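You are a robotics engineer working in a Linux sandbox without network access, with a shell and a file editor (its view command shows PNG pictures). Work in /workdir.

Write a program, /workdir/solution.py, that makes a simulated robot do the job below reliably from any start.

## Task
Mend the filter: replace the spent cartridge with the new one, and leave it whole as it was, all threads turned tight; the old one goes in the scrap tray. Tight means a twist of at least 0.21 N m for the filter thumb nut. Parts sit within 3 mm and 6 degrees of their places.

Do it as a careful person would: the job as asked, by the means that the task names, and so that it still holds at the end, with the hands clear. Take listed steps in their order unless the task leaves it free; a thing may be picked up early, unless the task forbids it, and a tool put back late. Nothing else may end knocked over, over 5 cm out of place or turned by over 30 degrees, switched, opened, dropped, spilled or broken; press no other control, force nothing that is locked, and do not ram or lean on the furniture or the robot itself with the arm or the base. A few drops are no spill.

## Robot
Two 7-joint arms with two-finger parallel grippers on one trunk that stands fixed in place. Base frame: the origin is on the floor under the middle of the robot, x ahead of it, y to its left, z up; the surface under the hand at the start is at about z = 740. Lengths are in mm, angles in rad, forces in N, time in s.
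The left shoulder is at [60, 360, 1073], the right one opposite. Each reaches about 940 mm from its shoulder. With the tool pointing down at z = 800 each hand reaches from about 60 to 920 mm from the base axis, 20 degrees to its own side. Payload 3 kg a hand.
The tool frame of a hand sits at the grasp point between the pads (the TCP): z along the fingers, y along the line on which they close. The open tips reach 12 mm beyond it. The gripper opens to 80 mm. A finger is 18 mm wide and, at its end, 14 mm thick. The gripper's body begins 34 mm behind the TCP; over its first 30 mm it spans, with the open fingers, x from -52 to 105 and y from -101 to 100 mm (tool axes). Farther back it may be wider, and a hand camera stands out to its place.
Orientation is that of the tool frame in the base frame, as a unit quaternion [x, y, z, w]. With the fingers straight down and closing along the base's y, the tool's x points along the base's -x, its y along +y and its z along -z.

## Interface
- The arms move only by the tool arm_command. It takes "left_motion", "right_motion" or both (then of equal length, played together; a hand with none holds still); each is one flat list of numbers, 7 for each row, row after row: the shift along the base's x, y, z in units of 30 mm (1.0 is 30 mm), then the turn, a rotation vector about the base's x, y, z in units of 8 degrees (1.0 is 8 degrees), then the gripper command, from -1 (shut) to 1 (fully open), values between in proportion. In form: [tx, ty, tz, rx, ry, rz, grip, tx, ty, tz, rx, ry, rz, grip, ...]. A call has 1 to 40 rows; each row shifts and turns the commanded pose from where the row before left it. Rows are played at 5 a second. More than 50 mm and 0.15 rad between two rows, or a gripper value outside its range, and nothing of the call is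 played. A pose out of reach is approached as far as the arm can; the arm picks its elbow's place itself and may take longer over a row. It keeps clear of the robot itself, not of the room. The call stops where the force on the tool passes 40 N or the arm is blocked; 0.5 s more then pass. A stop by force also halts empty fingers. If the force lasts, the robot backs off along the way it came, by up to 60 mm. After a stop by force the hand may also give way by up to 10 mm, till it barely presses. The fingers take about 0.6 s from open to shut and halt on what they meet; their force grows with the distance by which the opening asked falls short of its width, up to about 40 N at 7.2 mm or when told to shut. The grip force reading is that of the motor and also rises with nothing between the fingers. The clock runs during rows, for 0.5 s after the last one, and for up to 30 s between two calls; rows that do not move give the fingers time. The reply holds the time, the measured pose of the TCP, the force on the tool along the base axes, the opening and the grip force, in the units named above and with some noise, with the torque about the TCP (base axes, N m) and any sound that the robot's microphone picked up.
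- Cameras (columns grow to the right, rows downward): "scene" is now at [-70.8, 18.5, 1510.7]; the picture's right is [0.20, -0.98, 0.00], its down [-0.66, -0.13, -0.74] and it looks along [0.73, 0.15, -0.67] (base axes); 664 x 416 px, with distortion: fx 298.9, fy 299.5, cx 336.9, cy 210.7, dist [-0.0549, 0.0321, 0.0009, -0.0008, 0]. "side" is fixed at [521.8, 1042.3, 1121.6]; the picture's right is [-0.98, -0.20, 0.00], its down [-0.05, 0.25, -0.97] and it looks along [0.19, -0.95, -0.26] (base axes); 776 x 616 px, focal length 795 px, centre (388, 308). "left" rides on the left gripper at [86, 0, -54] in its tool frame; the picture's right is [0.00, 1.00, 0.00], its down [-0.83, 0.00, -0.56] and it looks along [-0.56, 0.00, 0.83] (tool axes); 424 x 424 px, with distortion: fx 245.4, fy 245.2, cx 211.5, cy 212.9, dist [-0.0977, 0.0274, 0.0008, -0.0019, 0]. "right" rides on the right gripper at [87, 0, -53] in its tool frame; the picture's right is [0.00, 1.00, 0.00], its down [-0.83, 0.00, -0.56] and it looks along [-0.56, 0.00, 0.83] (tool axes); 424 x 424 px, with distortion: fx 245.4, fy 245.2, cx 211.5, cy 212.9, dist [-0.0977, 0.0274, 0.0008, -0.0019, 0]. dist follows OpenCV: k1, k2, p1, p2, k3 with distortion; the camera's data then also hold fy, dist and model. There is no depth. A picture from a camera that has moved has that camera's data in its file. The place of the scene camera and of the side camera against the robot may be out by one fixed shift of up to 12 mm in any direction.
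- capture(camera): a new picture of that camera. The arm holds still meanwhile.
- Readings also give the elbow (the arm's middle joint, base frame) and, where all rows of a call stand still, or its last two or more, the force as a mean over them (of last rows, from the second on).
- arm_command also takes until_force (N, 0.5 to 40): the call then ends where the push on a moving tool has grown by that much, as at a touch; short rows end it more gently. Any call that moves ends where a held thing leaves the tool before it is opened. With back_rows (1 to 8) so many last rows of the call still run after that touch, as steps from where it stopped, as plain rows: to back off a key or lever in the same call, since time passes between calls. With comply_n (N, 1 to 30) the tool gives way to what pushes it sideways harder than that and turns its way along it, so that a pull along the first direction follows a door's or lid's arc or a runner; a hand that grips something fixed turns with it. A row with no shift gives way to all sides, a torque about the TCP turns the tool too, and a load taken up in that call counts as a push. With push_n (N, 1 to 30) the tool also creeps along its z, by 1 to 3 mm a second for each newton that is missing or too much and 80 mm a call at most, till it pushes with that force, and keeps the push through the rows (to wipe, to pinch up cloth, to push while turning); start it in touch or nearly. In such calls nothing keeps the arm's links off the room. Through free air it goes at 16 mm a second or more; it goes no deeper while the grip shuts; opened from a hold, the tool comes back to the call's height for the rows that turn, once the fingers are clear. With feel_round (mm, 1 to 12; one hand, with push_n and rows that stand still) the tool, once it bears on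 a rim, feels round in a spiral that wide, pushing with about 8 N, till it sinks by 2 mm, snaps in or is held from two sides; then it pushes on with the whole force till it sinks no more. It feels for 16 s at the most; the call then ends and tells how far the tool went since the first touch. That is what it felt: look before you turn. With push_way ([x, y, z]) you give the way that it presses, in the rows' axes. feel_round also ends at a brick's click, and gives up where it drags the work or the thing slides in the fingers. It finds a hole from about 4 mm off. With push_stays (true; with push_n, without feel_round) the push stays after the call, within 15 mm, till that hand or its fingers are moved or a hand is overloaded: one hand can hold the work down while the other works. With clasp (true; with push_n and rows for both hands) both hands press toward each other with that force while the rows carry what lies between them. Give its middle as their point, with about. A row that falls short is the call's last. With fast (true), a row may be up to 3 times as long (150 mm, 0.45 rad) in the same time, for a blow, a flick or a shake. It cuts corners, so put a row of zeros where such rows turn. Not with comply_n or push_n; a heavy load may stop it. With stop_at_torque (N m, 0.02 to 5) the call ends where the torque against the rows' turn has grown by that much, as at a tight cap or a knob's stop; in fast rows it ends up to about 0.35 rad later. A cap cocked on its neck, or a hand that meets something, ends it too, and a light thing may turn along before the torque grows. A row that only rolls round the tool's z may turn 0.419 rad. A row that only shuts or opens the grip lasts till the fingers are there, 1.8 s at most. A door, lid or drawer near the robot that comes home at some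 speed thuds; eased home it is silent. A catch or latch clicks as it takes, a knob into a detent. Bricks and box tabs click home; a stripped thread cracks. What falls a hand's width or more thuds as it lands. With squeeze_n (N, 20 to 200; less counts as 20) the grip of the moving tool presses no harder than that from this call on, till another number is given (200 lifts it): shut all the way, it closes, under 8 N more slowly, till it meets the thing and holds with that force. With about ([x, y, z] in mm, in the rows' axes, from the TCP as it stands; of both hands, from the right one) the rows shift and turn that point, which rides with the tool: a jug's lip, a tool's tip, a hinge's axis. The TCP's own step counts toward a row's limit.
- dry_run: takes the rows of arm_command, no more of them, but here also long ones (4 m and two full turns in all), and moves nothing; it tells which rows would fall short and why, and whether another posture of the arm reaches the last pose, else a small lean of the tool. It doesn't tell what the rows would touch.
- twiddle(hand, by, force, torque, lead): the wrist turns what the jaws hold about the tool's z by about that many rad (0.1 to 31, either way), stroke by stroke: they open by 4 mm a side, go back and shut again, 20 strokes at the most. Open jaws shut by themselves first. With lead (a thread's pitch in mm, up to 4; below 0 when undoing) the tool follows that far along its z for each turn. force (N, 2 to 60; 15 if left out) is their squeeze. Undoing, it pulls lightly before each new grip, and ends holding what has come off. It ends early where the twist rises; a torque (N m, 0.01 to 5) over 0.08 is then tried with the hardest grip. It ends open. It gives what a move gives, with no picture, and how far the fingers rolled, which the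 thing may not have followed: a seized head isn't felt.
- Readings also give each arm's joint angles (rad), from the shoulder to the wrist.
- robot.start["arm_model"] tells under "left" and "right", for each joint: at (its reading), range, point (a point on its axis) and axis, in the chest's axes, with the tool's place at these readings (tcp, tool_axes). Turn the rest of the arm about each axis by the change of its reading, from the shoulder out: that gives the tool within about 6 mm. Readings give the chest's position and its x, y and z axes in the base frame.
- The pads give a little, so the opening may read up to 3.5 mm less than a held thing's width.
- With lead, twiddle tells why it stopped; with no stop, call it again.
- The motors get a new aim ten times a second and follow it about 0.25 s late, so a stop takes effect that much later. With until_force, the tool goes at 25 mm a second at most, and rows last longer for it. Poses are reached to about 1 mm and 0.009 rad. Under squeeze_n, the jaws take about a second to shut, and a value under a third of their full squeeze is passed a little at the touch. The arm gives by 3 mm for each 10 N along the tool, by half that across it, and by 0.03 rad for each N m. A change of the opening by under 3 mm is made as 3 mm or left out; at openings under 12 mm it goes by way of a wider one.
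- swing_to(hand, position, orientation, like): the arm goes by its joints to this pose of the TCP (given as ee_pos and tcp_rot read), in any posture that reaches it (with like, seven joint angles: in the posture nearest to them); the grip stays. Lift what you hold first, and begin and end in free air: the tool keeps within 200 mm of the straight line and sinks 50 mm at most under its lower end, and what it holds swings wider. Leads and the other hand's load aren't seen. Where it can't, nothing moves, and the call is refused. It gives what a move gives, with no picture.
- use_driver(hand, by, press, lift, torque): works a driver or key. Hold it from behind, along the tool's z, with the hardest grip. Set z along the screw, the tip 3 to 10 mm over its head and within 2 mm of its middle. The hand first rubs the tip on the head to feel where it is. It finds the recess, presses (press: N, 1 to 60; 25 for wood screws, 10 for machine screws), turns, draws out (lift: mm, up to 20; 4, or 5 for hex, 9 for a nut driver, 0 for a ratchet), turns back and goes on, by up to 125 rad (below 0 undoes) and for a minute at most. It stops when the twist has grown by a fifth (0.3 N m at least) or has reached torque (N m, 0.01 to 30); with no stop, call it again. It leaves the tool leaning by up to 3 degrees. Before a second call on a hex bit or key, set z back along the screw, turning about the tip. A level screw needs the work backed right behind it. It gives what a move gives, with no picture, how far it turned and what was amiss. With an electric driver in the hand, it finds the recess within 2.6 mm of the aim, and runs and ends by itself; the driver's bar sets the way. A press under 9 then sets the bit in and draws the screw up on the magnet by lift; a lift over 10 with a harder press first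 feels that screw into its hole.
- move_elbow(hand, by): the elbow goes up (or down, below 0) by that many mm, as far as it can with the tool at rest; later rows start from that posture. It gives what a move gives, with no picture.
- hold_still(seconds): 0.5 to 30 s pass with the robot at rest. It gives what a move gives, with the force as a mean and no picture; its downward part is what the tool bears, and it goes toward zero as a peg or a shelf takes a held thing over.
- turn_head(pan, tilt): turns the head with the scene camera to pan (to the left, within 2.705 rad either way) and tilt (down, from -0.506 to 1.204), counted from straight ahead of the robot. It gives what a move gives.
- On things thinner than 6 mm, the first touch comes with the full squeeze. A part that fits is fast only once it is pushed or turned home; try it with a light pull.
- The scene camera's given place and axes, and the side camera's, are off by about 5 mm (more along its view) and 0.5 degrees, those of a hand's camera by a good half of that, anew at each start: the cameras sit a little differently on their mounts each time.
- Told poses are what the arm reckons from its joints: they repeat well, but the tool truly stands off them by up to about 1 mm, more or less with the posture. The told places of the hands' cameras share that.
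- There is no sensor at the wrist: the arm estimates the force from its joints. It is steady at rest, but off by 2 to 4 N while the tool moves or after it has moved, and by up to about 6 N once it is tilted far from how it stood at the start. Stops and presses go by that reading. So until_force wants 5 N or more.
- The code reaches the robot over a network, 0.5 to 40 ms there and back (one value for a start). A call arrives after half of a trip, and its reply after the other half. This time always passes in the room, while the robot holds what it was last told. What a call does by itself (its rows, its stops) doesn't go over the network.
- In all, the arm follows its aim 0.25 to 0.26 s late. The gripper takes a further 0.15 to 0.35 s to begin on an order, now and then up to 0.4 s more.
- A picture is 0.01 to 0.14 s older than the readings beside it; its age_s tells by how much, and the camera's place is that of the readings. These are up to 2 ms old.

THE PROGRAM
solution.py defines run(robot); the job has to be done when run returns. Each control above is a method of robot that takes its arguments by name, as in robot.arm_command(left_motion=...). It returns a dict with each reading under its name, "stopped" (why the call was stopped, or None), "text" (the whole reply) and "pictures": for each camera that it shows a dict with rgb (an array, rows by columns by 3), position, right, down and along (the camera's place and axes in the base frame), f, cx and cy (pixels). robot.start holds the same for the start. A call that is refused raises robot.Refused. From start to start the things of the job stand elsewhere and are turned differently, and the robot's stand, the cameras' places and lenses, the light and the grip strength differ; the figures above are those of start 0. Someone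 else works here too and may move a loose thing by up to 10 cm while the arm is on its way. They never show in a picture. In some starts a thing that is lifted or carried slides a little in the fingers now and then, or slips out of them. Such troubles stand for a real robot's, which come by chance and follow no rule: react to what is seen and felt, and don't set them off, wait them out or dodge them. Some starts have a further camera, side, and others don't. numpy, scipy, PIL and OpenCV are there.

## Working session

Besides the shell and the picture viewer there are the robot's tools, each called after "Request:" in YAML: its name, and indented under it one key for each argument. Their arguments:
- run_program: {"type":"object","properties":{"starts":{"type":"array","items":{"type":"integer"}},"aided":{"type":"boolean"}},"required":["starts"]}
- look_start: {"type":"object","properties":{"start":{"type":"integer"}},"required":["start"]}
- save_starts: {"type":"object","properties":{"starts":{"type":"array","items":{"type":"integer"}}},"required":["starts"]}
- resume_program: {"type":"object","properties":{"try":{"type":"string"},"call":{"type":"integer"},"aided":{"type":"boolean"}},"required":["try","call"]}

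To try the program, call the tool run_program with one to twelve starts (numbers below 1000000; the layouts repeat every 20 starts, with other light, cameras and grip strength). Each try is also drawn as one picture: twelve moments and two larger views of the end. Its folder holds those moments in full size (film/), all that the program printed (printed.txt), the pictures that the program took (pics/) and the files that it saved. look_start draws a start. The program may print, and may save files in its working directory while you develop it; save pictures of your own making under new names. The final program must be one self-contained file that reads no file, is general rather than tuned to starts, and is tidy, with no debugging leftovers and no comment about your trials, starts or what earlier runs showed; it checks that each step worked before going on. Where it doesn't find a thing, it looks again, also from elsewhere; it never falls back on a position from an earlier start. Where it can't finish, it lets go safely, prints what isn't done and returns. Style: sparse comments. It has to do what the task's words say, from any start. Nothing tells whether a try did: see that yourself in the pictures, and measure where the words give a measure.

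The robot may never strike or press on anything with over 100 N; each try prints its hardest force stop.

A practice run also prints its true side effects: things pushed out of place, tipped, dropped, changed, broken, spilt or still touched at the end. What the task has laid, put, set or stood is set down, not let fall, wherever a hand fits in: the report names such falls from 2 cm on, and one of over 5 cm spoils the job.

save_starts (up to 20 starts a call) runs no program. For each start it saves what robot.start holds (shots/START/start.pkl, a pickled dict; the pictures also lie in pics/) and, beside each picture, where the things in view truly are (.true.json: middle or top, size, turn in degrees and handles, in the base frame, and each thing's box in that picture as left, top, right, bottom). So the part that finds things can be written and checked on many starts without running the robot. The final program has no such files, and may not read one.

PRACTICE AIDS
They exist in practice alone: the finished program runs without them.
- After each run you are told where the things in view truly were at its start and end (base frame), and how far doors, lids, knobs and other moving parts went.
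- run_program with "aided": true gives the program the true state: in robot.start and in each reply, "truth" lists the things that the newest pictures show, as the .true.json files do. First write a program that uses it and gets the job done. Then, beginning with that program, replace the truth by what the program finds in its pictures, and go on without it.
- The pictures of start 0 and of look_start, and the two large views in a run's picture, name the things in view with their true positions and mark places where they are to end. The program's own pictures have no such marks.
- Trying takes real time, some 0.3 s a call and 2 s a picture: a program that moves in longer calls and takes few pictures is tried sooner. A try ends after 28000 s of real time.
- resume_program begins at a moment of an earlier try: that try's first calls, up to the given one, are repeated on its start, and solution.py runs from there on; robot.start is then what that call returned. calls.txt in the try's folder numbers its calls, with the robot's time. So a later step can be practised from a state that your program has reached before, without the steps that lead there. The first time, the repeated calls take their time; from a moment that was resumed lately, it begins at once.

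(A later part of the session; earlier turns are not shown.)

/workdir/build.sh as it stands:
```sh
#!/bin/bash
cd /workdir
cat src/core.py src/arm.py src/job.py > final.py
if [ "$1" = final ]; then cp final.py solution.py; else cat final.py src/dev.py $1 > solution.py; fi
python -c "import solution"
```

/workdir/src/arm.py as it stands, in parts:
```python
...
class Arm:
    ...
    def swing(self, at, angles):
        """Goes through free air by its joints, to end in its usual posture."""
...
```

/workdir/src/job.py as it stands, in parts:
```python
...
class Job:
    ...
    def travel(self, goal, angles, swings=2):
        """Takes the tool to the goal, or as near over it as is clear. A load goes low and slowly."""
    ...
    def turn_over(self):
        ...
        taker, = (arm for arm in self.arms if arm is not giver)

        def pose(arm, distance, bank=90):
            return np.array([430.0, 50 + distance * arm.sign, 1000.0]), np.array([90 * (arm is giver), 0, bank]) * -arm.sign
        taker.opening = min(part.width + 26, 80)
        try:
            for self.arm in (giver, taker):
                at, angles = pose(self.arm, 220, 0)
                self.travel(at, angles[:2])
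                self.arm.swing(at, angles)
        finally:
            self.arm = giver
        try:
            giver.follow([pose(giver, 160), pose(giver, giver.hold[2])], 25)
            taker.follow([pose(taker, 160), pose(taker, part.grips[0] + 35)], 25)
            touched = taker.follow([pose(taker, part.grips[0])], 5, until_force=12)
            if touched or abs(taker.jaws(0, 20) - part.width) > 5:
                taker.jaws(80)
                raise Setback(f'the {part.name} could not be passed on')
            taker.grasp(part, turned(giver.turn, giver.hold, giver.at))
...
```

```bash
cd /workdir && sed -n 1,330p src/core.py
```

```text
"""Changes the cartridge of a water filter.

The thumb nut, the bowl and the pressure plate come off and are set aside, the spent cartridge goes
into the scrap tray, and the filter is built up again around the new one. Things are found by fitting
their outlines to the pictures. A pose is six numbers: a point and a direction. Units: mm and degrees.
"""
import copy
from collections import namedtuple
from contextlib import suppress

import cv2
import numpy as np
from scipy.spatial.transform import Rotation as Rot

UP = np.array([0.0, 0.0, 1.0])
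TABLE, BOARD, TRAY_FLOOR, BASE, BLOCK, ROD_TOP = 740, 749, 753, 757, 791, 906


def unit(v):
    return v / np.maximum(np.linalg.norm(v, axis=-1, keepdims=True), 1e-9)


def heading(degrees):
    a = np.radians(degrees)
    return np.stack([np.cos(a), np.sin(a), 0 * a], -1)


def azimuth(v):
    return np.degrees(np.arctan2(v[1], v[0]))


def apart(a, b):
    return np.hypot(a[..., 0] - b[..., 0], a[..., 1] - b[..., 1])


def lean_of(pose):
    return np.degrees(np.arccos(np.clip(unit(pose[3:])[2], -1, 1)))


def rings(pose, profile):
    """Points on circles (radius, height) round the axis of a pose."""
    across = unit(np.cross(pose[3:], [0.3, 0.9, 0.1]))
    ring = heading(np.arange(0, 360, 30.0))[:, :2] @ [across, np.cross(pose[3:], across)]
    return np.concatenate([pose[:3] + z * pose[3:] + r * ring for r, z in profile])


# ---------------------------------------------------------------- pictures and outlines

def colour(light=0.0, blue=0.0, red=0.0):
    """Weights of the log colour channels; steps in such a mix don't depend on exposure or cast."""
    return tuple(light / 3 + blue * np.array([-0.6, -0.4, 1.0]) + red * np.array([1.0, -1.0, 0.0]))


GREY = colour(light=1)
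Edges = namedtuple('Edges', 'pixel normal length outer')


class View:
    """A picture with its camera; a hand's own fingers and palm are masked out.

    In a signed view an outline has to differ from its surroundings the way that its colour says.
    """

    def __init__(self, pic, mount=(0,) * 6, opening=None, signed=True):
        self.told = np.array(pic['position'], float), np.array([pic['right'], pic['down'], pic['along']], float)
        self.focal = np.array([pic['f'], pic.get('fy', pic['f'])])
        self.centre = np.array([pic['cx'], pic['cy']])
        self.dist = np.array(pic.get('dist', [0.0] * 5), float)
        self.log = np.log(np.asarray(pic['rgb'], np.float32) + 10)
        self.free = np.zeros(self.log.shape[:2], bool)
        self.free[2:-2, 2:-2] = True
        if opening is not None:
            rows, cols = np.indices(self.free.shape)
            self.free &= (rows < 380) & ((rows < 271) | (abs(cols - self.centre[0]) < 1.03 * opening - 7))
        self.taken = np.zeros_like(self.free)
        self.signed = signed
        self.cache = {}
        self.remount(mount)

    def less(self, things):
        """The same view, in which the outlines of these things count for nothing else."""
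        mask = np.zeros(self.free.shape, np.uint8)
        for thing in things:
            pixel, normal, length, outer = (x[0] for x in thing.shape[0].edges(self, thing.pose[None]))
            along = normal[:, ::-1] * [-1, 1] * (np.minimum(length, 40)[:, None] / 2 + 1)
            cv2.polylines(mask, np.rint(np.stack([pixel - along, pixel + along], 1)[outer]).astype(np.int32), False, 1, 6)
        view = copy.copy(self)
        view.taken = mask > 0
        return view

    def share(self, thing):
        """How much of a thing's outline lies in the picture."""
        e = thing.shape[0].edges(self, thing.pose[None])
        return np.sum(e.length * self.free[self.index(e.pixel)]) / (np.sum(e.length) + 1e-6)

    def remount(self, mount):
        eye, axes = self.told
        self.eye = eye + np.asarray(mount[:3]) @ axes
        self.axes = Rot.from_rotvec(mount[3:]).as_matrix() @ axes

    def local(self, points):
        return (points - self.eye) @ self.axes.T

    def pixel(self, local):
        depth = np.maximum(local[..., 2], 5)
        x, y = np.clip(local[..., 0] / depth, -2, 2), np.clip(local[..., 1] / depth, -2, 2)
        k1, k2, p1, p2 = self.dist[:4]
        r2 = x * x + y * y
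        k = 1 + r2 * (k1 + k2 * r2)
        return np.stack([x * k + 2 * p1 * x * y + p2 * (r2 + 2 * x * x),
                         y * k + 2 * p2 * x * y + p1 * (r2 + 2 * y * y)], -1) * self.focal + self.centre

    def rays(self, pixels):
        flat = cv2.undistortPoints(((pixels - self.centre) / self.focal).reshape(-1, 1, 2), np.eye(3), self.dist)
        return np.c_[flat[:, 0], np.ones(len(flat))] @ self.axes

    def index(self, pixels):
        h, w = self.free.shape
        at = np.rint(pixels).astype(int)
        return np.clip(at[..., 1], 0, h - 1), np.clip(at[..., 0], 0, w - 1)

    def where(self, points):
        return self.index(self.pixel(self.local(points)))

    def shade(self, mix, blur):
        if (mix, blur) not in self.cache:
            self.cache[mix, blur] = cv2.GaussianBlur(self.log @ np.float32(mix), (0, 0), blur)
        return self.cache[mix, blur]

    def blue(self, points):
        return np.median(self.shade(colour(blue=1), 1.2)[self.where(points)])

    def brown(self, blur):
        """Where most pixels are not much redder, bluer or lighter than the table."""
        shades = [(self.shade(mix, 1.2), limit) for mix, limit in ((colour(red=1), 0.42), (colour(blue=1), 0.2), (GREY, 0.2))]
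        inside = np.all([shade < np.median(shade[:270]) + limit for shade, limit in shades], 0)
        return cv2.GaussianBlur(np.float32(inside), (0, 0), blur) > 0.7

    def slope(self, mix, blur):
        """Gradient of a colour mix, scaled so that a step peaks at its own height."""
        if (mix, blur, 'slope') not in self.cache:
            down, right = np.gradient(self.shade(mix, blur))
            self.cache[mix, blur, 'slope'] = np.dstack([right, down]) * np.float32(2.5 * np.hypot(blur, 1))
        return self.cache[mix, blur, 'slope']

    def edges(self, point, tangent, outward, shown, outer):
        """Projects short pieces of edge that are given in the camera's axes."""
        plane = np.cross(tangent, point)
        plane *= np.where(np.sum(plane * outward, -1, keepdims=True) < 0, -1, 1)
        size = np.hypot(plane[..., 0], plane[..., 1]) + 1e-9
        length = self.focal[0] * size / np.maximum(point[..., 2], 5) ** 2
        return Edges(self.pixel(point), plane[..., :2] / size[..., None], length * shown * np.where(outer, 1, 0.35),
                     outer)


class Turned:
    """Rims and flanks of a turned part at (centre, axis); its profile runs from bore to bore, foot first.

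    Seen from under the foot, the foot's rim looks wider by `lip`.
    """

    def __init__(self, profile, mixes, contrast, opaque=True, blur=1.2, lip=0):
        self.profile, self.mixes, self.contrast, self.opaque, self.blur = profile, mixes, contrast, opaque, blur
        self.screens = profile[1:-1] if opaque else []
        runs = np.diff(profile, axis=0)
        normals = np.degrees(np.arctan2(-runs[:, 0], runs[:, 1]))
        normals = np.r_[normals[0], normals, normals[-1]]
        rows = []
        for k, (r, z) in enumerate(profile):
            if normals[k + 1] >= normals[k]:
                n = int(np.clip(2 * r, 12, 36))
                rows += [(r, z, (i + 0.5) * 360 / n, *normals[k:k + 2], 0, 2 * np.pi * r / n) for i in range(n)]
            if abs(normals[k + 1]) < 1:
                n = int(np.clip(runs[k, 1] / 5, 2, 14))
                step = runs[k, 1] / n
                rows += [(r, z + (i + 0.5) * step, 0, 0, 0, side, step) for i in range(n) for side in (-1, 1)]
        self.r, self.z, angle, a, b, self.side, self.step = np.array(rows, float).T
        self.lip = lip * (self.z == profile[0][1])
        self.round, self.a, self.b = (heading(x).T[:2] for x in (angle, a, b))

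    def edges(self, view, poses):
        centre, axis = view.local(poses[:, :3]), unit(poses[:, 3:]) @ view.axes.T
        height = -np.sum(centre * axis, 1, keepdims=True)
        toward = -centre - height * axis
        away = np.linalg.norm(toward, axis=1, keepdims=True) + 1e-6
        frame = np.stack([toward / away, np.cross(axis, toward / away), axis], 1)
        flank, r = self.side != 0, self.r + self.lip * (height < self.z)
        c = np.where(flank, np.minimum(r / away, 1), self.round[0])
        s = np.where(flank, self.side * np.sqrt(1 - c * c), self.round[1])
        a, b = (n[0] * (away * c - r) + n[1] * (height - self.z) > 0 for n in (self.a, self.b))
        outer = np.where(flank, away > r, a != b)
        shown = (outer | (a & b & ~flank & self.opaque)) & (r * view.focal[0] > 3.2 * np.hypot(away, height))
        for radius, z in self.screens:
            t = (z - self.z) / (height - self.z + 1e-6)
            crosses = np.hypot(r * c * (1 - t) + t * away, r * s * (1 - t)) < radius - 0.2
            shown &= ~(crosses & (t > 1e-3))
            outer &= ~(crosses & (t < -1e-3))

        def vector(out, around, along):
            return np.stack([out * c - around * s, out * s + around * c, along + 0 * c], -1) @ frame
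        return view.edges(centre[:, None] + vector(r, 0, self.z), vector(0, self.step * ~flank, self.step * flank),
                          vector(self.a[0] + self.b[0], 0, self.a[1] + self.b[1]), shown, outer)


class Slab:
    """Outline of a level box at (centre of its foot, direction of its length)."""

    def __init__(self, length, width, low, high, corner, mixes, contrast):
        self.mixes, self.contrast, self.blur = mixes, contrast, 1.2
        rows = []
        for turn, depth, span in ((0, length, width), (90, width, length), (180, length, width), (270, width, length)):
            out, along = heading(turn), heading(turn + 90)
            n = int(np.clip(span / 9, 8, 20))
            step = (span - 2 * corner) / n
            for k in np.arange(n) - (n - 1) / 2:
                rows += [(out * depth / 2 + along * k * step + z * UP, along * step, out, face)
                         for z, face in ((low, -UP), (high, UP))]
        self.elements = np.array(rows).transpose(1, 0, 2)

    def edges(self, view, poses):
        x = unit(poses[:, 3:] * [1, 1, 0])
        frame = np.stack([x, np.cross(UP, x), UP + 0 * x], 1) @ view.axes.T
        point, tangent, a, b = (e @ frame for e in self.elements)
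        point = point + view.local(poses[:, :3])[:, None]
        outer = (np.sum(a * point, -1) < 0) != (np.sum(b * point, -1) < 0)
        return view.edges(point, tangent, a + b, outer, outer)


def support(piece, view, poses, blur=0):
    """A piece's edges at each pose, the length of each that is in the picture, and how well it is seen there."""
    e = piece.edges(view, poses)
    at = view.index(e.pixel)
    slopes = [view.slope(mix, max(blur, piece.blur))[at] for mix in (GREY, *piece.mixes)]
    across = np.array([-np.einsum('...k,...k', g, e.normal) for g in slopes])
    power = np.array([np.einsum('...k,...k', g, g) for g in slopes])
    floor = np.array([0.1] + [piece.contrast] * len(piece.mixes))[:, None, None] ** 2
    aligned = (2 * across ** 2 - power) / (power + floor)
    rim = np.max((across * abs(across) / (power + floor))[1:] if view.signed else aligned, 0)
    return e, e.length * view.free[at], np.where(view.taken[at], 0, np.where(e.outer, rim, aligned[0]))


def agreement(shape, view, poses, blur=0):
    """How well the picture bears out the shape at each pose: about 0 for clutter, 1 at best."""
    poses = np.atleast_2d(poses)
    if len(poses) > 600:
        return np.concatenate([agreement(shape, view, p, blur) for p in np.array_split(poses, len(poses) // 300)])
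    total = seen = whole = 0
    for piece in shape:
        e, shown, match = support(piece, view, poses, blur)
        total += np.sum(shown * match, 1)
        seen += np.sum(shown, 1)
        whole += np.sum(e.length, 1)
    return total / np.maximum(seen, 0.75 * whole + 1e-6)


def merit(thing, view, pose):
    """The agreement at one pose. A brown thing has to show all round, since any strip of table has two sides."""
    score = agreement(thing.shape, view, pose)[0]
    if not thing.brown:
        return score
    e, shown, match = support(thing.shape[0], view, pose[None])
    weights = shown[0, :, None] * (e.normal[0] @ heading(np.arange(0, 180, 7.5))[:, :2].T) ** 2
    return min(score, np.min(match[0] @ weights / (weights.sum(0) + 1e-6)) + 0.15)


def nearest_edges(view, piece, e, reach):
    """For each piece of edge, the distance along its normal to the picture's edge, and a weight."""
    pixel, normal, length, outer = (x[0] for x in e)
    steps = np.arange(-reach, reach + 0.1, 0.5)
    at = (pixel[:, None] + steps[:, None] * normal[:, None]).astype(np.float32)
    blur = max(piece.blur, 2 * (reach > 5))
    grey, *own = (-np.sum(cv2.remap(view.slope(mix, blur), at, None, cv2.INTER_LINEAR) * normal[:, None], -1)
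                  for mix in (GREY, *piece.mixes))
    rim = np.max(own, 0) / piece.contrast
    if not view.signed:
        rim = np.maximum(np.max(np.abs(own), 0) / piece.contrast, abs(grey) / 0.2)
    strength = np.where(outer[:, None], rim, abs(grey) / 0.1)
    left, mid, right = strength[:, :-2], strength[:, 1:-1], strength[:, 2:]
    peaks = np.where((mid > left) & (mid >= right), mid * np.exp(-(steps[1:-1] / reach) ** 2), 0)
    best = np.arange(len(at)), peaks.argmax(1)
    left, mid, right = left[best], mid[best], right[best]
    offset = steps[1:-1][best[1]] + 0.25 * np.clip((right - left) / np.maximum(2 * mid - left - right, 1e-6), -1, 1)
    weight = np.minimum(length / 4, 1) * view.free[view.index(pixel)] * (peaks[best] > 0)
    return offset, weight * mid * mid / (mid * mid + 1)


def settle(model, start, spread, reaches=(6, 4, 3, 2.5)):
    """Robust least squares of the edges that model(x) lists onto the pictures' edges.

    `spread` says how far each of x may stray from `start`.
    """
    start, spread = np.array(start, float), np.array(spread, float)
    x, loose = start.copy(), np.flatnonzero(spread)
    for reach in reaches:
        now = model(x)
        offset, weight = (np.concatenate(c) for c in zip(*(nearest_edges(*item, reach) for item in now)))
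        slopes = np.zeros((len(offset), len(loose)))
        for column, k in enumerate(loose):
            nudged = model(x + np.eye(len(x))[k] * spread[k] / 1000)
            slopes[:, column] = 1000 * np.concatenate([np.sum((b.pixel - a.pixel) * a.normal, -1)[0]
                                                       for (_, _, a), (_, _, b) in zip(now, nudged)])
        step = np.zeros(len(loose))
        for scale in (reach / 1.5, reach / 2, reach / 3, reach / 3):
            w = weight / (1 + ((offset - slopes @ step) / scale) ** 2) ** 2
            step = np.linalg.solve(slopes.T @ (w[:, None] * slopes) + np.eye(len(loose)),
                                   slopes.T @ (w * offset) - (x - start)[loose] / spread[loose])
        x[loose] += step * spread[loose]
    return x


def outline(shape, views, pose):
    return [(view, piece, piece.edges(view, pose[None])) for view in views for piece in shape]


Match = namedtuple('Match', 'score pose')
POSSIBLE, LIKELY, SURE = 0.35, 0.47, 0.6


def refine(thing, views, pose, spread, reaches=(6, 4, 3, 2.5)):
    pose = settle(lambda x: outline(thing.shape, views, x), pose, spread, reaches)
    pose[3:] = unit(pose[3:])
    return Match(np.mean([merit(thing, view, pose) for view in views]), pose)


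def best(matches):
    return max(matches, key=lambda m: m.score, default=Match(0.0, None))


# ---------------------------------------------------------------- the things of the job
```

```bash
cd /workdir && sed -n 330,575p src/core.py; cat src/dev.py flip1.py drops1.py mv.py lg.py
```

```text
class Fixture:
    """A box-like thing that stands level at a known height."""

    brown = False

    def __init__(self, name, shape, level, size, period, step):
        self.name, self.shape, self.levels, self.size = name, shape, [level], size
        self.stances = [(0, heading(np.arange(0, period, step)))]
        self.pose = None

    def spread(self, pose):
        return [10, 10, 0, 0.1, 0.1, 0]


class Part:
    """A turned part. `grips` is the TCP's height over its centre with the tool upright and at 45 degrees."""

    levels = [TABLE, BOARD, TRAY_FLOOR, BASE, BLOCK]
    brown = False

    def __init__(self, name, shape, radius, height, seat, width, grips, tilt, leans):
        self.name, self.shape, self.size, self.radius, self.height = name, shape, radius, radius, height
        self.width, self.grips, self.tilt = width, grips, tilt
        self.profile = np.array(shape[0].profile, float)
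        self.profile[:, 0] *= radius / self.profile[:, 0].max()
        self.seat = seat + height / 2
        self.two_ended = 180 not in leans
        self.stances = []
        for lean in leans:
            ways = heading(np.arange(0, 180 if self.two_ended else 360, 15.0) if 0 < lean < 180 else np.zeros(1))
            self.stances.append((self.rest(lean), ways * np.sin(np.radians(lean)) + UP * np.cos(np.radians(lean))))
        self.pose = None

    def obstacle(self):
        lean = lean_of(self.pose)
        top = self.pose[2] + self.rest(180 - lean)
        if not 10 < lean < 170:
            return column(self.pose, top, self.radius)
        length = self.height * np.sin(np.radians(lean)) + 2 * self.radius * abs(self.pose[5])
        return column(self.pose, top, 0, length, 2 * self.radius, unit(self.pose[3:5]))

    def points(self, pose):
        return rings(pose, [*self.profile, self.profile[1] * [0.6, 1]])

    def rest(self, lean):
        """Height of the centre over the lowest point."""
        return np.max(self.profile @ [np.sin(np.radians(lean)), -np.cos(np.radians(lean))])

    def spread(self, pose):
        turn = 0.3 * (abs(pose[5]) < 0.99)
        return [10, 10, 0, turn, turn, 0]


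def make_things():
    blue = colour(blue=1)
    tube = [(5.5, -37.5), (20.8, -37.5), (20.8, 37.5), (5.5, 37.5)]
    board = Fixture('board', [Slab(600, 250, 0, 9, 0, [colour(light=0.7, blue=1)], 0.15)], TABLE, 55, 180, 4)
    head = Fixture('filter head', [Slab(150, 130, 0, 8.5, 0, [blue], 0.12),
                                   Slab(79, 79, 8.5, 40, 6, [colour(light=-1)], 0.25)], BOARD, 65, 180, 7.5)
    tray = Fixture('scrap tray', [Slab(120, 120, 0, 30, 10, [colour(red=1)], 0.25)], BOARD, 60, 90, 10)
    knob = Turned([(4, -8), (8, -8), (8, -1.5), (14.1, -1.5), (14.1, 7.6), (4, 7.6)], [colour(light=-0.7, blue=0.6)], 0.25)
    glass = Turned([(5, -48.5), (27.2, -48.5), (27.2, 44), (24.5, 48.5), (5, 48.5)], [blue], 0.06, False, 2, 1.8)
    hole = Turned([(0, 47.9), (5, 47.9), (5, 48.1), (0, 48.1)], [colour(blue=-1)], 0.05, False)
    disc = Turned([(4.5, -8), (22.1, -8), (22.1, -3), (12, -3), (12, 8), (4.5, 8)], [colour(blue=-1)], 0.25)
    brown = Turned(tube, [colour(light=-0.3, red=2), colour(red=-0.5), colour(light=0.7), colour(light=-0.7)], 0.12)
    white = Turned(tube, [blue, colour(light=0.3)], 0.12)
    nut = Part('thumb nut', [knob], radius=14.3, height=16, seat=888, width=28.5,
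               grips=(6.5, 9.5), tilt=0, leans=(0, 45, 90, 180))
    bowl = Part('bowl', [glass, hole, hole], radius=29, height=97, seat=BLOCK, width=58,
                grips=(36.5, 29.5), tilt=0, leans=(0, 90, 180))
    plate = Part('pressure plate', [disc], radius=22, height=16, seat=866, width=24,
                 grips=(12, 15), tilt=0, leans=(0, 90, 135, 180))
    spent, new = (Part(name, [shape], radius=21, height=75, seat=BLOCK, width=42, grips=(23.5, 23.5), tilt=45, leans=(0, 90))
                  for name, shape in (('spent cartridge', brown), ('new cartridge', white)))
    spent.brown = True
    return board, head, tray, nut, bowl, plate, spent, new


def column(at, top, radius=0.0, length=0.0, width=0.0, way=(1.0, 0.0)):
    """An obstacle: a rounded rectangle that reaches up to `top`."""
    return [at[0], at[1], way[0], way[1], length / 2, width / 2, radius, top]


def gaps(points, columns):
    x, y, c, s, length, width, radius, _ = np.asarray(columns, float).T
    dx, dy = points[:, :1] - x, points[:, 1:2] - y
    return np.hypot(np.maximum(abs(dx * c + dy * s) - length, 0), np.maximum(abs(dy * c - dx * s) - width, 0)) - radius


class Bench:
    """What is known of where everything is."""

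    def __init__(self):
        self.board, self.head, self.tray, *self.parts = make_things()
        self.nut, self.bowl, self.plate, self.spent, self.new = self.parts
        self.stack = [self.spent, self.plate, self.bowl, self.nut]

    def loose(self):
        return [part for part in self.parts if part.pose is not None and part not in self.stack]

    def under(self, part):
        """What lies under this part in the mended filter."""
        order = [self.new, self.plate, self.bowl, self.nut]
        return order[:order.index(part)] if part in order else []

    def seated(self, part):
        return np.r_[self.head.pose[:2], part.seat, UP]

    def put_head(self, pose):
        for part in self.stack:
            if part.pose is None:
                part.pose = np.r_[pose[:2], part.seat, UP]
            else:
                part.pose[:2] += pose[:2] - self.head.pose[:2]
        self.head.pose = pose

    def place(self, back, left, z=TABLE):
        """A point given from the board's middle: away from the robot, and to its left."""
        along = self.board.pose[3:] * np.sign(self.board.pose[4])
        return np.r_[self.board.pose[:2], z] + back * np.cross(along, UP) + left * along

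    def surfaces(self):
        """Table, board, filter head, tray floor, and the leaflet's stand behind the board."""
        if self.board.pose is None:
            return [column((600, 0), TABLE, length=800, width=1200)]
        way, head = self.board.pose[3:], self.head.pose
        found = [column(self.place(0, -55), TABLE, 0, 1170, 800, way), column(self.board.pose, BOARD, 0, 600, 250, way),
                 column(head, BASE, 0, 150, 130, head[3:]), column(head, BLOCK, 0, 80, 80, head[3:]),
                 column(self.place(275, 250), 880, 0, 620, 240, way)]
        if self.tray.pose is not None:
            found.append(column(self.tray.pose, TRAY_FLOOR, 0, 116, 116, self.tray.pose[3:]))
        return found

    def obstacles(self, without=()):
        """Everything that the hands must keep clear of; there is a wall to the right and clutter to the left."""
        found = self.surfaces() + [column((0, 0), TABLE, 3000)]
        if self.board.pose is not None:
            way, head = self.board.pose[3:], self.head.pose
            found += [column(head, 783, 0, 152, 16, head[3:]), column(head, 797, 37), column(head, ROD_TOP, 4),
                      column(self.place(300, 250), 1010, 0, 620, 200, way),
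                      column(self.place(100, 900), 1010, 0, 520, 800, way),
                      column(self.place(0, -760), 2000, 0, 200, 2000, way)]
        if self.tray.pose is not None:
            for out in heading(azimuth(self.tray.pose[3:]) + np.arange(0, 360, 90)):
                found.append(column(self.tray.pose[:3] + 58.5 * out, BOARD + 30, 0, 3, 120, out))
        return np.array(found + [p.obstacle() for p in self.parts if p.pose is not None and p not in without])

    def floor(self, points):
        columns = np.array(self.surfaces())
        return np.max(np.where(gaps(np.atleast_2d(points), columns) <= 0, columns[:, -1], 0), 1)

    def rise(self, points, beside, above, without=()):
        """How far these points have to go up to be clear of everything; below 0 if they have room to spare."""
        columns = self.obstacles(without)
        return np.max(np.where(gaps(points, columns) < beside, columns[:, -1] + above - points[:, 2:], -1000))

    def propped(self, part, pose):
        """Whether a part could stay in this odd pose: something has to hold it up, and it can't sink in."""
        points, columns = part.points(pose), self.obstacles([part])
        lowest = self.floor(points).min()
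        near = columns[np.any(gaps(points, columns) < 4, 0), -1]
        return near.max() > lowest > 0 and points[:, 2].min() > lowest - 3

    def has_room(self, thing, pose):
        """Whether a part could be there without reaching far into the filter or the tray's walls."""
        if thing not in self.parts or self.board.pose is None:
            return True
        thick = min(thing.radius, thing.height / 2)
        core = pose[:3] + np.outer([-1, 0, 1], pose[3:]) * (thing.height / 2 - thick)
        columns = self.obstacles([thing, *self.loose()])
        beside, above = np.maximum(gaps(core, columns), 0), np.maximum(core[:, 2:] - columns[:, -1], 0)
        return np.hypot(beside, above).min() > 0.4 * thick

    def in_tray(self, part):
        inside = column(self.tray.pose, 0, 0, 90, 90, self.tray.pose[3:])
        low = part.pose[2] - part.rest(lean_of(part.pose)) < TRAY_FLOOR + 6
        return low and gaps(part.pose[None], [inside])[0, 0] <= 0

    def unexplained(self, view, thing):
        known = [t for t in (self.head, self.tray, *self.loose()) if t.pose is not None and t is not thing]
        return view.less(known) if thing in self.parts else view

    def search(self, thing, view, near=None, radius=150):
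        """The best matches of a thing at rest in a picture, two for each way in which it can lie."""
        view = self.unexplained(view, thing)
        middle = np.r_[near[:2], TABLE + 25] if near is not None else view.eye + view.axes[2] * (
            view.eye[2] - TABLE) / max(-view.axes[2, 2], 0.5)
        size = thing.size * view.focal[0] / np.linalg.norm(view.eye - middle)
        blur = min((1.2, 2, 3, 4.5, 6), key=lambda b: abs(b - 0.2 * size))
        piece = thing.shape[0]
        stands_out = np.max([view.shade(mix, round(size / 2.5, 1)) - view.shade(mix, round(min(2.5 * size, 70)))
                             for mix in piece.mixes], 0)
        stride = int(np.ceil(1.2 * blur))
        likely = (stands_out > 0.25 * piece.contrast) | (thing is self.board)
        if thing.brown:
            likely &= view.brown(size / 2.5)
        pixels = stride * np.argwhere((view.free & likely)[::stride, ::stride])
        if not len(pixels):
            return []
        rays = view.rays(pixels[np.argsort(-stands_out[tuple(pixels.T)])][:, ::-1].astype(float))
        rays = rays[rays[:, 2] < -0.2]
        levels, rays = np.tile(thing.levels, len(rays)), np.repeat(rays, len(thing.levels), 0)
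        matches = []
        for height, ways in thing.stances:
            points = view.eye + rays * ((levels + height - view.eye[2]) / rays[:, 2])[:, None]
            floor = self.floor(points)
            valid = floor == levels if thing in self.parts else (floor > 0) & (floor <= BLOCK)
            if near is not None:
                valid &= apart(points, near) < radius
            points = points[valid][:60000 // len(ways)]
            if not len(points):
                continue
            poses = np.c_[np.repeat(points, len(ways), 0), np.tile(ways, (len(points), 1))]
            scores = agreement(thing.shape, view, poses, blur)
            for _ in range(2):
                pose = poses[scores.argmax()]
                matches.append(refine(thing, [view], pose, thing.spread(pose), (2 * blur + 2, blur + 3, 4, 3, 2.5)))
                scores[apart(poses, pose) < 0.7 * thing.size] = -1
        return sorted((m for m in matches if self.has_room(thing, m.pose)), key=lambda m: -m.score)

    def track(self, thing, view, tolerance):
        """Checks a thing against a picture and follows it if it has moved. False if it isn't seen there."""
        match = refine(thing, [self.unexplained(view, thing)], thing.pose, thing.spread(thing.pose))
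        if match.score < SURE:
            moved = best(self.search(thing, view, thing.pose))
            if moved.score > max(LIKELY, match.score + 0.12):
                match = moved
        if match.score < LIKELY:
            return False
        if apart(match.pose, thing.pose) > tolerance or abs(match.pose[3:] @ thing.pose[3:]) < 0.99:
            if thing is self.head:
                self.put_head(match.pose)
            else:
                thing.pose = match.pose
        return True

    def refresh(self, view):
        for thing in (self.head, self.tray, *self.loose()):
            if view.share(thing) > 0.7:
                self.track(thing, view, 4)


# ================================================================ development harness
import pickle, sys, traceback, time, random
np.set_printoptions(precision=1, suppress=True, linewidth=200)
_T, _LOG, _J, _MOV = {}, [], {}, []
_NM = {'thumb nut': 'filter thumb nut', 'bowl': 'filter bowl', 'board': 'filter parts board'}
def _truth(th): return _T.get(_NM.get(th.name, th.name))
def _err(th, pose=None):
    pose = th.pose if pose is None else pose
    if pose is None: return f'{th.name}: none'
    t = _truth(th); s = f'{th.name} {pose[:3]} lean {lean_of(pose):.0f} az {azimuth(pose[3:]):.0f}'
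    return s + (f" err {pose[:3] - t['centre']} true tilt {t['tilt']}" if t else '')
def _clock():
    j = _J['job']; return max(a.reply['clock'] for a in j.arms)
_OUT = None
def _say(*a): print(f'[{_clock():6.0f}]', *a, file=_OUT, flush=True)
_print = print
def print(*a, **k):
    if 'file' not in k: _print(*a, file=_OUT, flush=True)
    _print(*a, **k)
class _Robot:
    def __init__(s, r): s._r = r; s.Refused = r.Refused; s.start = r.start; s.drop = None
    def __getattr__(s, n):
        f = getattr(s._r, n)
        def g(**k):
            if n == 'arm_command' and s.drop is not None and _J['job'].arm.part:
                arm = _J['job'].arm; key = arm.side + '_motion'; rows = np.reshape(k[key], (-1, 7))
                d = np.cumsum(np.linalg.norm(rows[:, :3], axis=1) * 30)
                if d[-1] > s.drop and 'until_force' not in k:
                    i = int(np.searchsorted(d, s.drop)); rows = rows[:i + 3].copy(); w = (arm.reading('gripper_width') + 12) / 40 - 1
                    rows[max(i - 1, 0):, 6] = min(w, 1); s.drop = None
                    r = f(**{key: rows.ravel().tolist()}); r['stopped'] = 'the held thing left the tool'; _say('INJECTED drop of', arm.part.name, r[arm.side + '_ee_pos'])
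                    return r
                s.drop -= d[-1]
            r = f(**k)
            for t in r.get('truth', []): _T[t['name']] = t
            if n not in ('capture', 'dry_run'): _MOV.append((r['clock'], sys._getframe(1).f_code.co_name, {h: (r[h + '_ee_pos'], r[h + '_joint angles'], r[h + '_elbow'], r[h + '_ft_force'], r[h + '_gripper_width']) for h in ('left', 'right')}))
            if n == 'swing_to': _say('SWING', k['hand'], _MOV[-2][2][k['hand']][:2])
            if n == 'capture':
                fr = sys._getframe(1); tags = []
                while fr and len(tags) < 6:
                    if fr.f_code.co_name not in ('look', 'peer', 'w', 'persist', 'run', '_run'): tags.append(fr.f_code.co_name + (':' + fr.f_locals['part'].name if getattr(fr.f_locals.get('part'), 'name', None) else ''))
                    fr = fr.f_back
                j = _J['job']; b = j.bench
                _LOG.append(dict(tag=' '.join(tags[:2]), pic=r['pictures'][k['camera']], truth=r.get('truth'), all=dict(_T), w=float(j.arm.reading('gripper_width')), hand=k['camera'], mount=j.arm.mount,
                                 p=j.arm.reading('ee_pos'), q=j.arm.reading('tcp_rot'), hold=j.arm.hold, clock=_clock(), stack=[p.name for p in b.stack],
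                                 poses={t.name: None if t.pose is None else t.pose.copy() for t in (b.board, b.head, b.tray, *b.parts)}))
            elif n == 'dry_run':
                if 'every row' not in r['text']: _say('  dry:', r['text'][:110].replace('\n', ' '))
            elif (r.get('stopped') and 'as was asked' not in r['stopped']) or 'heard' in r.get('text', ''):
                h = _J['job'].arm.side; _say('  stop:', n, r['stopped'], r[h + '_ee_pos'], r[h + '_ft_force'], [l for l in r['text'].split('\n') if 'heard' in l])
            return r
        return g
def _wrap(cls, name, show):
    f = getattr(cls, name)
    def w(self, *a, **k):
        r = f(self, *a, **k); m = show(self, r, *a)
        if m: _say(name, m)
        return r
    setattr(cls, name, w)
_wrap(Job, 'calibrate', lambda j, r: f'{j.arm.side} {j.arm.mount[:3]} {np.degrees(j.arm.mount[3:]).round(2).tolist()} {_err(j.bench.head)}')
_wrap(Job, 'examine', lambda j, r, p, g: f'#{len(_LOG)} {r} {_err(p)}')
_wrap(Job, 'weigh', lambda j, r, p, v, m: f'  {r.score:.2f} lean {lean_of(r.pose):.0f}')
_wrap(Job, 'examine_rod', lambda j, r, p: f'#{len(_LOG)} {r} {_err(p)} head {j.bench.head.pose[:2]}')
_wrap(Job, 'height_on_rod', lambda j, r, p, v: f'  {r.score:.2f} rise {r.pose[2] - p.seat:.0f}' if len(v) == 3 else None)
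_wrap(Job, 'choose_grasp', lambda j, r, p: f'  {j.arm.side} ' + ('none' if r[0] is None else f'{r[0].at} {r[0].angles} open {r[1]:.0f}'))
_wrap(Job, 'check_hold', lambda j, r: f'  {j.arm.hold[:3]} {j.upright_tilt():.1f}' + (f" true {j.arm.turn.inv().apply(_truth(j.arm.part)['centre'] - j.arm.reading('ee_pos'))}" if _T else ''))
_wrap(Job, 'placing', lambda j, r, *a: f'  {r[0]} {r[1]}')
_wrap(Arm, 'lower', lambda a, r, g, s: f'  above {r:.1f} z {a.at[2]:.1f} F {a.reading("ft_force")}' if r else None)
_wrap(Job, 'twist', lambda j, r: _J.setdefault('tw', []).append(round(float(r), 2)))
_wrap(Job, 'pull_tight', lambda j, r: f"{r} {_J.pop('tw')}")
_wrap(Job, 'turn_over', lambda j, r: f'{j.arm.side} {j.arm.hold}')
_lifted = Job.lifted
def _lift(self, part):
    _lifted(self, part); n = _J.setdefault('n', {}); n[part.name] = n.get(part.name, 0) + 1
    self.robot.drop = _J['rng'].uniform(*_DROPS[part.name, n[part.name]]) if (part.name, n[part.name]) in _DROPS else None
Job.lifted = _lift
_DROPS = {}
_run = run
def run(robot):
    global _OUT; _OUT = open('dev.txt', 'w')
    init = Job.__init__
    def keep(self, r): init(self, r); _J['job'] = self
    Job.__init__ = keep; _J['rng'] = random.Random(str(robot.start['left_ee_pos']) + str(_DROPS))
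    for t in robot.start.get('truth', []): _T[t['name']] = t
    t0 = time.process_time()
    try: _run(_Robot(robot))
    except Exception: print(traceback.format_exc()[-1500:])
    finally:
        pickle.dump(_LOG, open('log.pkl', 'wb')); pickle.dump(_MOV, open('mov.pkl', 'wb')); print('cpu', round(time.process_time() - t0), 'pics', len(_LOG))
        sys.stdout.flush()
_FLIP = {'thumb nut': 28.5, 'pressure plate': 44, 'bowl': 58}
_take0 = Job.take
def _take(self, part):
    _take0(self, part)
    if part.name in _FLIP:
        w = part.width; part.width = _FLIP.pop(part.name)
        try:
            self.turn_over()
            self.arm.hold[3:] *= -1
            self.set_aside()
        finally:
            part.width = w
        raise Setback('dev flip')
Job.take = _take
_DROPS.update({('thumb nut',1):(30,90),('pressure plate',1):(50,110),('bowl',1):(130,200),('spent cartridge',1):(130,190)})
import pickle,sys,numpy as np
np.set_printoptions(precision=2,suppress=True,linewidth=220)
M=pickle.load(open(f'runs/{sys.argv[1]}/mov.pkl','rb')); a,b=float(sys.argv[2]),float(sys.argv[3]); last={}
for c,n,d in M:
    for h in d:
        p,q,e,f,w=d[h]
        if a<=c<=b and (h not in last or np.abs(np.subtract(q,last[h])).max()>0.02): print(f'{c:5.0f} {h[0]} {np.round(p).astype(int)} q{np.array(q)} el{np.round(e).astype(int)} F{np.round(f).astype(int)} w{w:.0f}')
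        last[h]=q
import pickle, glob, cv2, numpy as np, sys
def load(run): return pickle.load(open(glob.glob(f'/workdir/runs/{run}*/log.pkl')[0],'rb'))
def sheet(ims,cols,sc=1.0,out='/workdir/v/m.png',names=None):
    L=[]
    for k,im in enumerate(ims):
        if im.dtype!=np.uint8: im=np.clip(im,0,255).astype(np.uint8)
        if im.ndim==2: im=np.dstack([im]*3)
        im=cv2.resize(im,None,fx=sc,fy=sc,interpolation=cv2.INTER_AREA if sc<1 else cv2.INTER_CUBIC).copy()
        if names: cv2.putText(im,names[k],(3,12),0,0.4,(0,255,255),1)
        L.append(im)
    h=max(i.shape[0] for i in L); w=max(i.shape[1] for i in L)
    W=np.zeros((h*((len(L)+cols-1)//cols),w*min(cols,len(L)),3),np.uint8)
    for k,i in enumerate(L): W[k//cols*h:k//cols*h+i.shape[0],k%cols*w:k%cols*w+i.shape[1]]=i
    cv2.imwrite(out,W[...,::-1])
```

```bash
cd /workdir && python - <<'E'
s=open('src/job.py').read()
s=s.replace("""                self.travel(at, angles[:2])
                self.arm.swing(at, angles)
""","""                self.travel(at, angles[:2])
                with suppress(OutOfReach):
                    self.arm.swing(at, angles)
""")
open('src/job.py','w').write(s)
E
./build.sh flip1.py
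```

```text
(no output)
```

Request:
run_program:
  starts: [17,18]
  aided: true

```text
start 17: the program ran to its end; ended at 1431 s after 694 calls; force stops 0; side effects: none; picture: runs/025_start17/film.png
truly, at the start (base frame, mm): filter head middle [722.0, 124.0, 828.0], turned -92.0 degrees; new cartridge middle [557.0, -37.0, 786.0], turned 43.0 degrees; pressure plate middle [722.0, 124.0, 874.0], turned -92.0 degrees; filter bowl middle [722.0, 124.0, 840.0], turned -92.0 degrees; filter thumb nut middle [722.0, 124.0, 896.0], turned -92.0 degrees; spent cartridge middle [722.0, 124.0, 828.0], turned -92.0 degrees; scrap top [649.0, 311.0, 753.0], turned -93.0 degrees; scrap tray middle [649.0, 311.0, 764.0], turned -93.0 degrees
truly, at the end (base frame, mm): filter head middle [722.0, 124.0, 828.0], turned -92.0 degrees; new cartridge middle [723.0, 125.0, 828.0], turned 58.0 degrees; pressure plate middle [723.0, 124.0, 874.0], turned 87.0 degrees; filter bowl middle [722.0, 123.0, 840.0], turned 92.0 degrees; filter thumb nut middle [722.0, 124.0, 896.0], turned -96.0 degrees; spent cartridge middle [650.0, 312.0, 790.0], turned -61.0 degrees; scrap top [650.0, 312.0, 753.0], turned -93.0 degrees
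Setback: dev flip
Setback: dev flip
Setback: dev flip
Setback: stopped in row 3 (right hand): the arm was blocked (forearm on something outside); the commanded pose is now the measured one
Setback: stopped in row 5 (right hand): the arm was blocked (forearm on something outside); the commanded pose is now the measured one
Setback: stopped in row 4 (right hand): the arm was blocked (forearm on something outside); the commanded pose is now the measured one
Setback: the thumb nut has moved
Setback: the thumb nut did not come to rest on the filter
The filter has its new cartridge and is tight; the spent one is in the scrap tray.
cpu 68 pics 120

start 18: the program ran to its end; ended at 1259 s after 653 calls; force stops 0; side effects: none; picture: runs/025_start18/film.png
truly, at the start (base frame, mm): filter head middle [653.0, 4.0, 828.0], turned -88.0 degrees; new cartridge middle [599.0, -251.0, 786.0], turned 34.0 degrees; pressure plate middle [653.0, 4.0, 874.0], turned -88.0 degrees; filter bowl middle [653.0, 4.0, 840.0], turned -88.0 degrees; filter thumb nut middle [653.0, 4.0, 896.0], turned -88.0 degrees; spent cartridge middle [653.0, 4.0, 828.0], turned -88.0 degrees; scrap top [581.0, 176.0, 753.0], turned -84.0 degrees; filter parts board middle [642.0, -18.0, 744.0], turned -84.0 degrees; scrap tray middle [581.0, 176.0, 764.0], turned -84.0 degrees
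truly, at the end (base frame, mm): filter head middle [654.0, 4.0, 828.0], turned -89.0 degrees; new cartridge middle [655.0, 5.0, 828.0], turned 49.0 degrees; pressure plate middle [654.0, 4.0, 874.0], turned 90.0 degrees; filter bowl middle [655.0, 5.0, 840.0], turned 91.0 degrees; filter thumb nut middle [654.0, 4.0, 896.0], turned -1.0 degrees; spent cartridge middle [577.0, 175.0, 790.0], turned -74.0 degrees; scrap top [581.0, 176.0, 753.0], turned -84.0 degrees
Setback: dev flip
Setback: dev flip
Setback: dev flip
Setback: the bowl has moved
The filter has its new cartridge and is tight; the spent one is in the scrap tray.
cpu 49 pics 104
```

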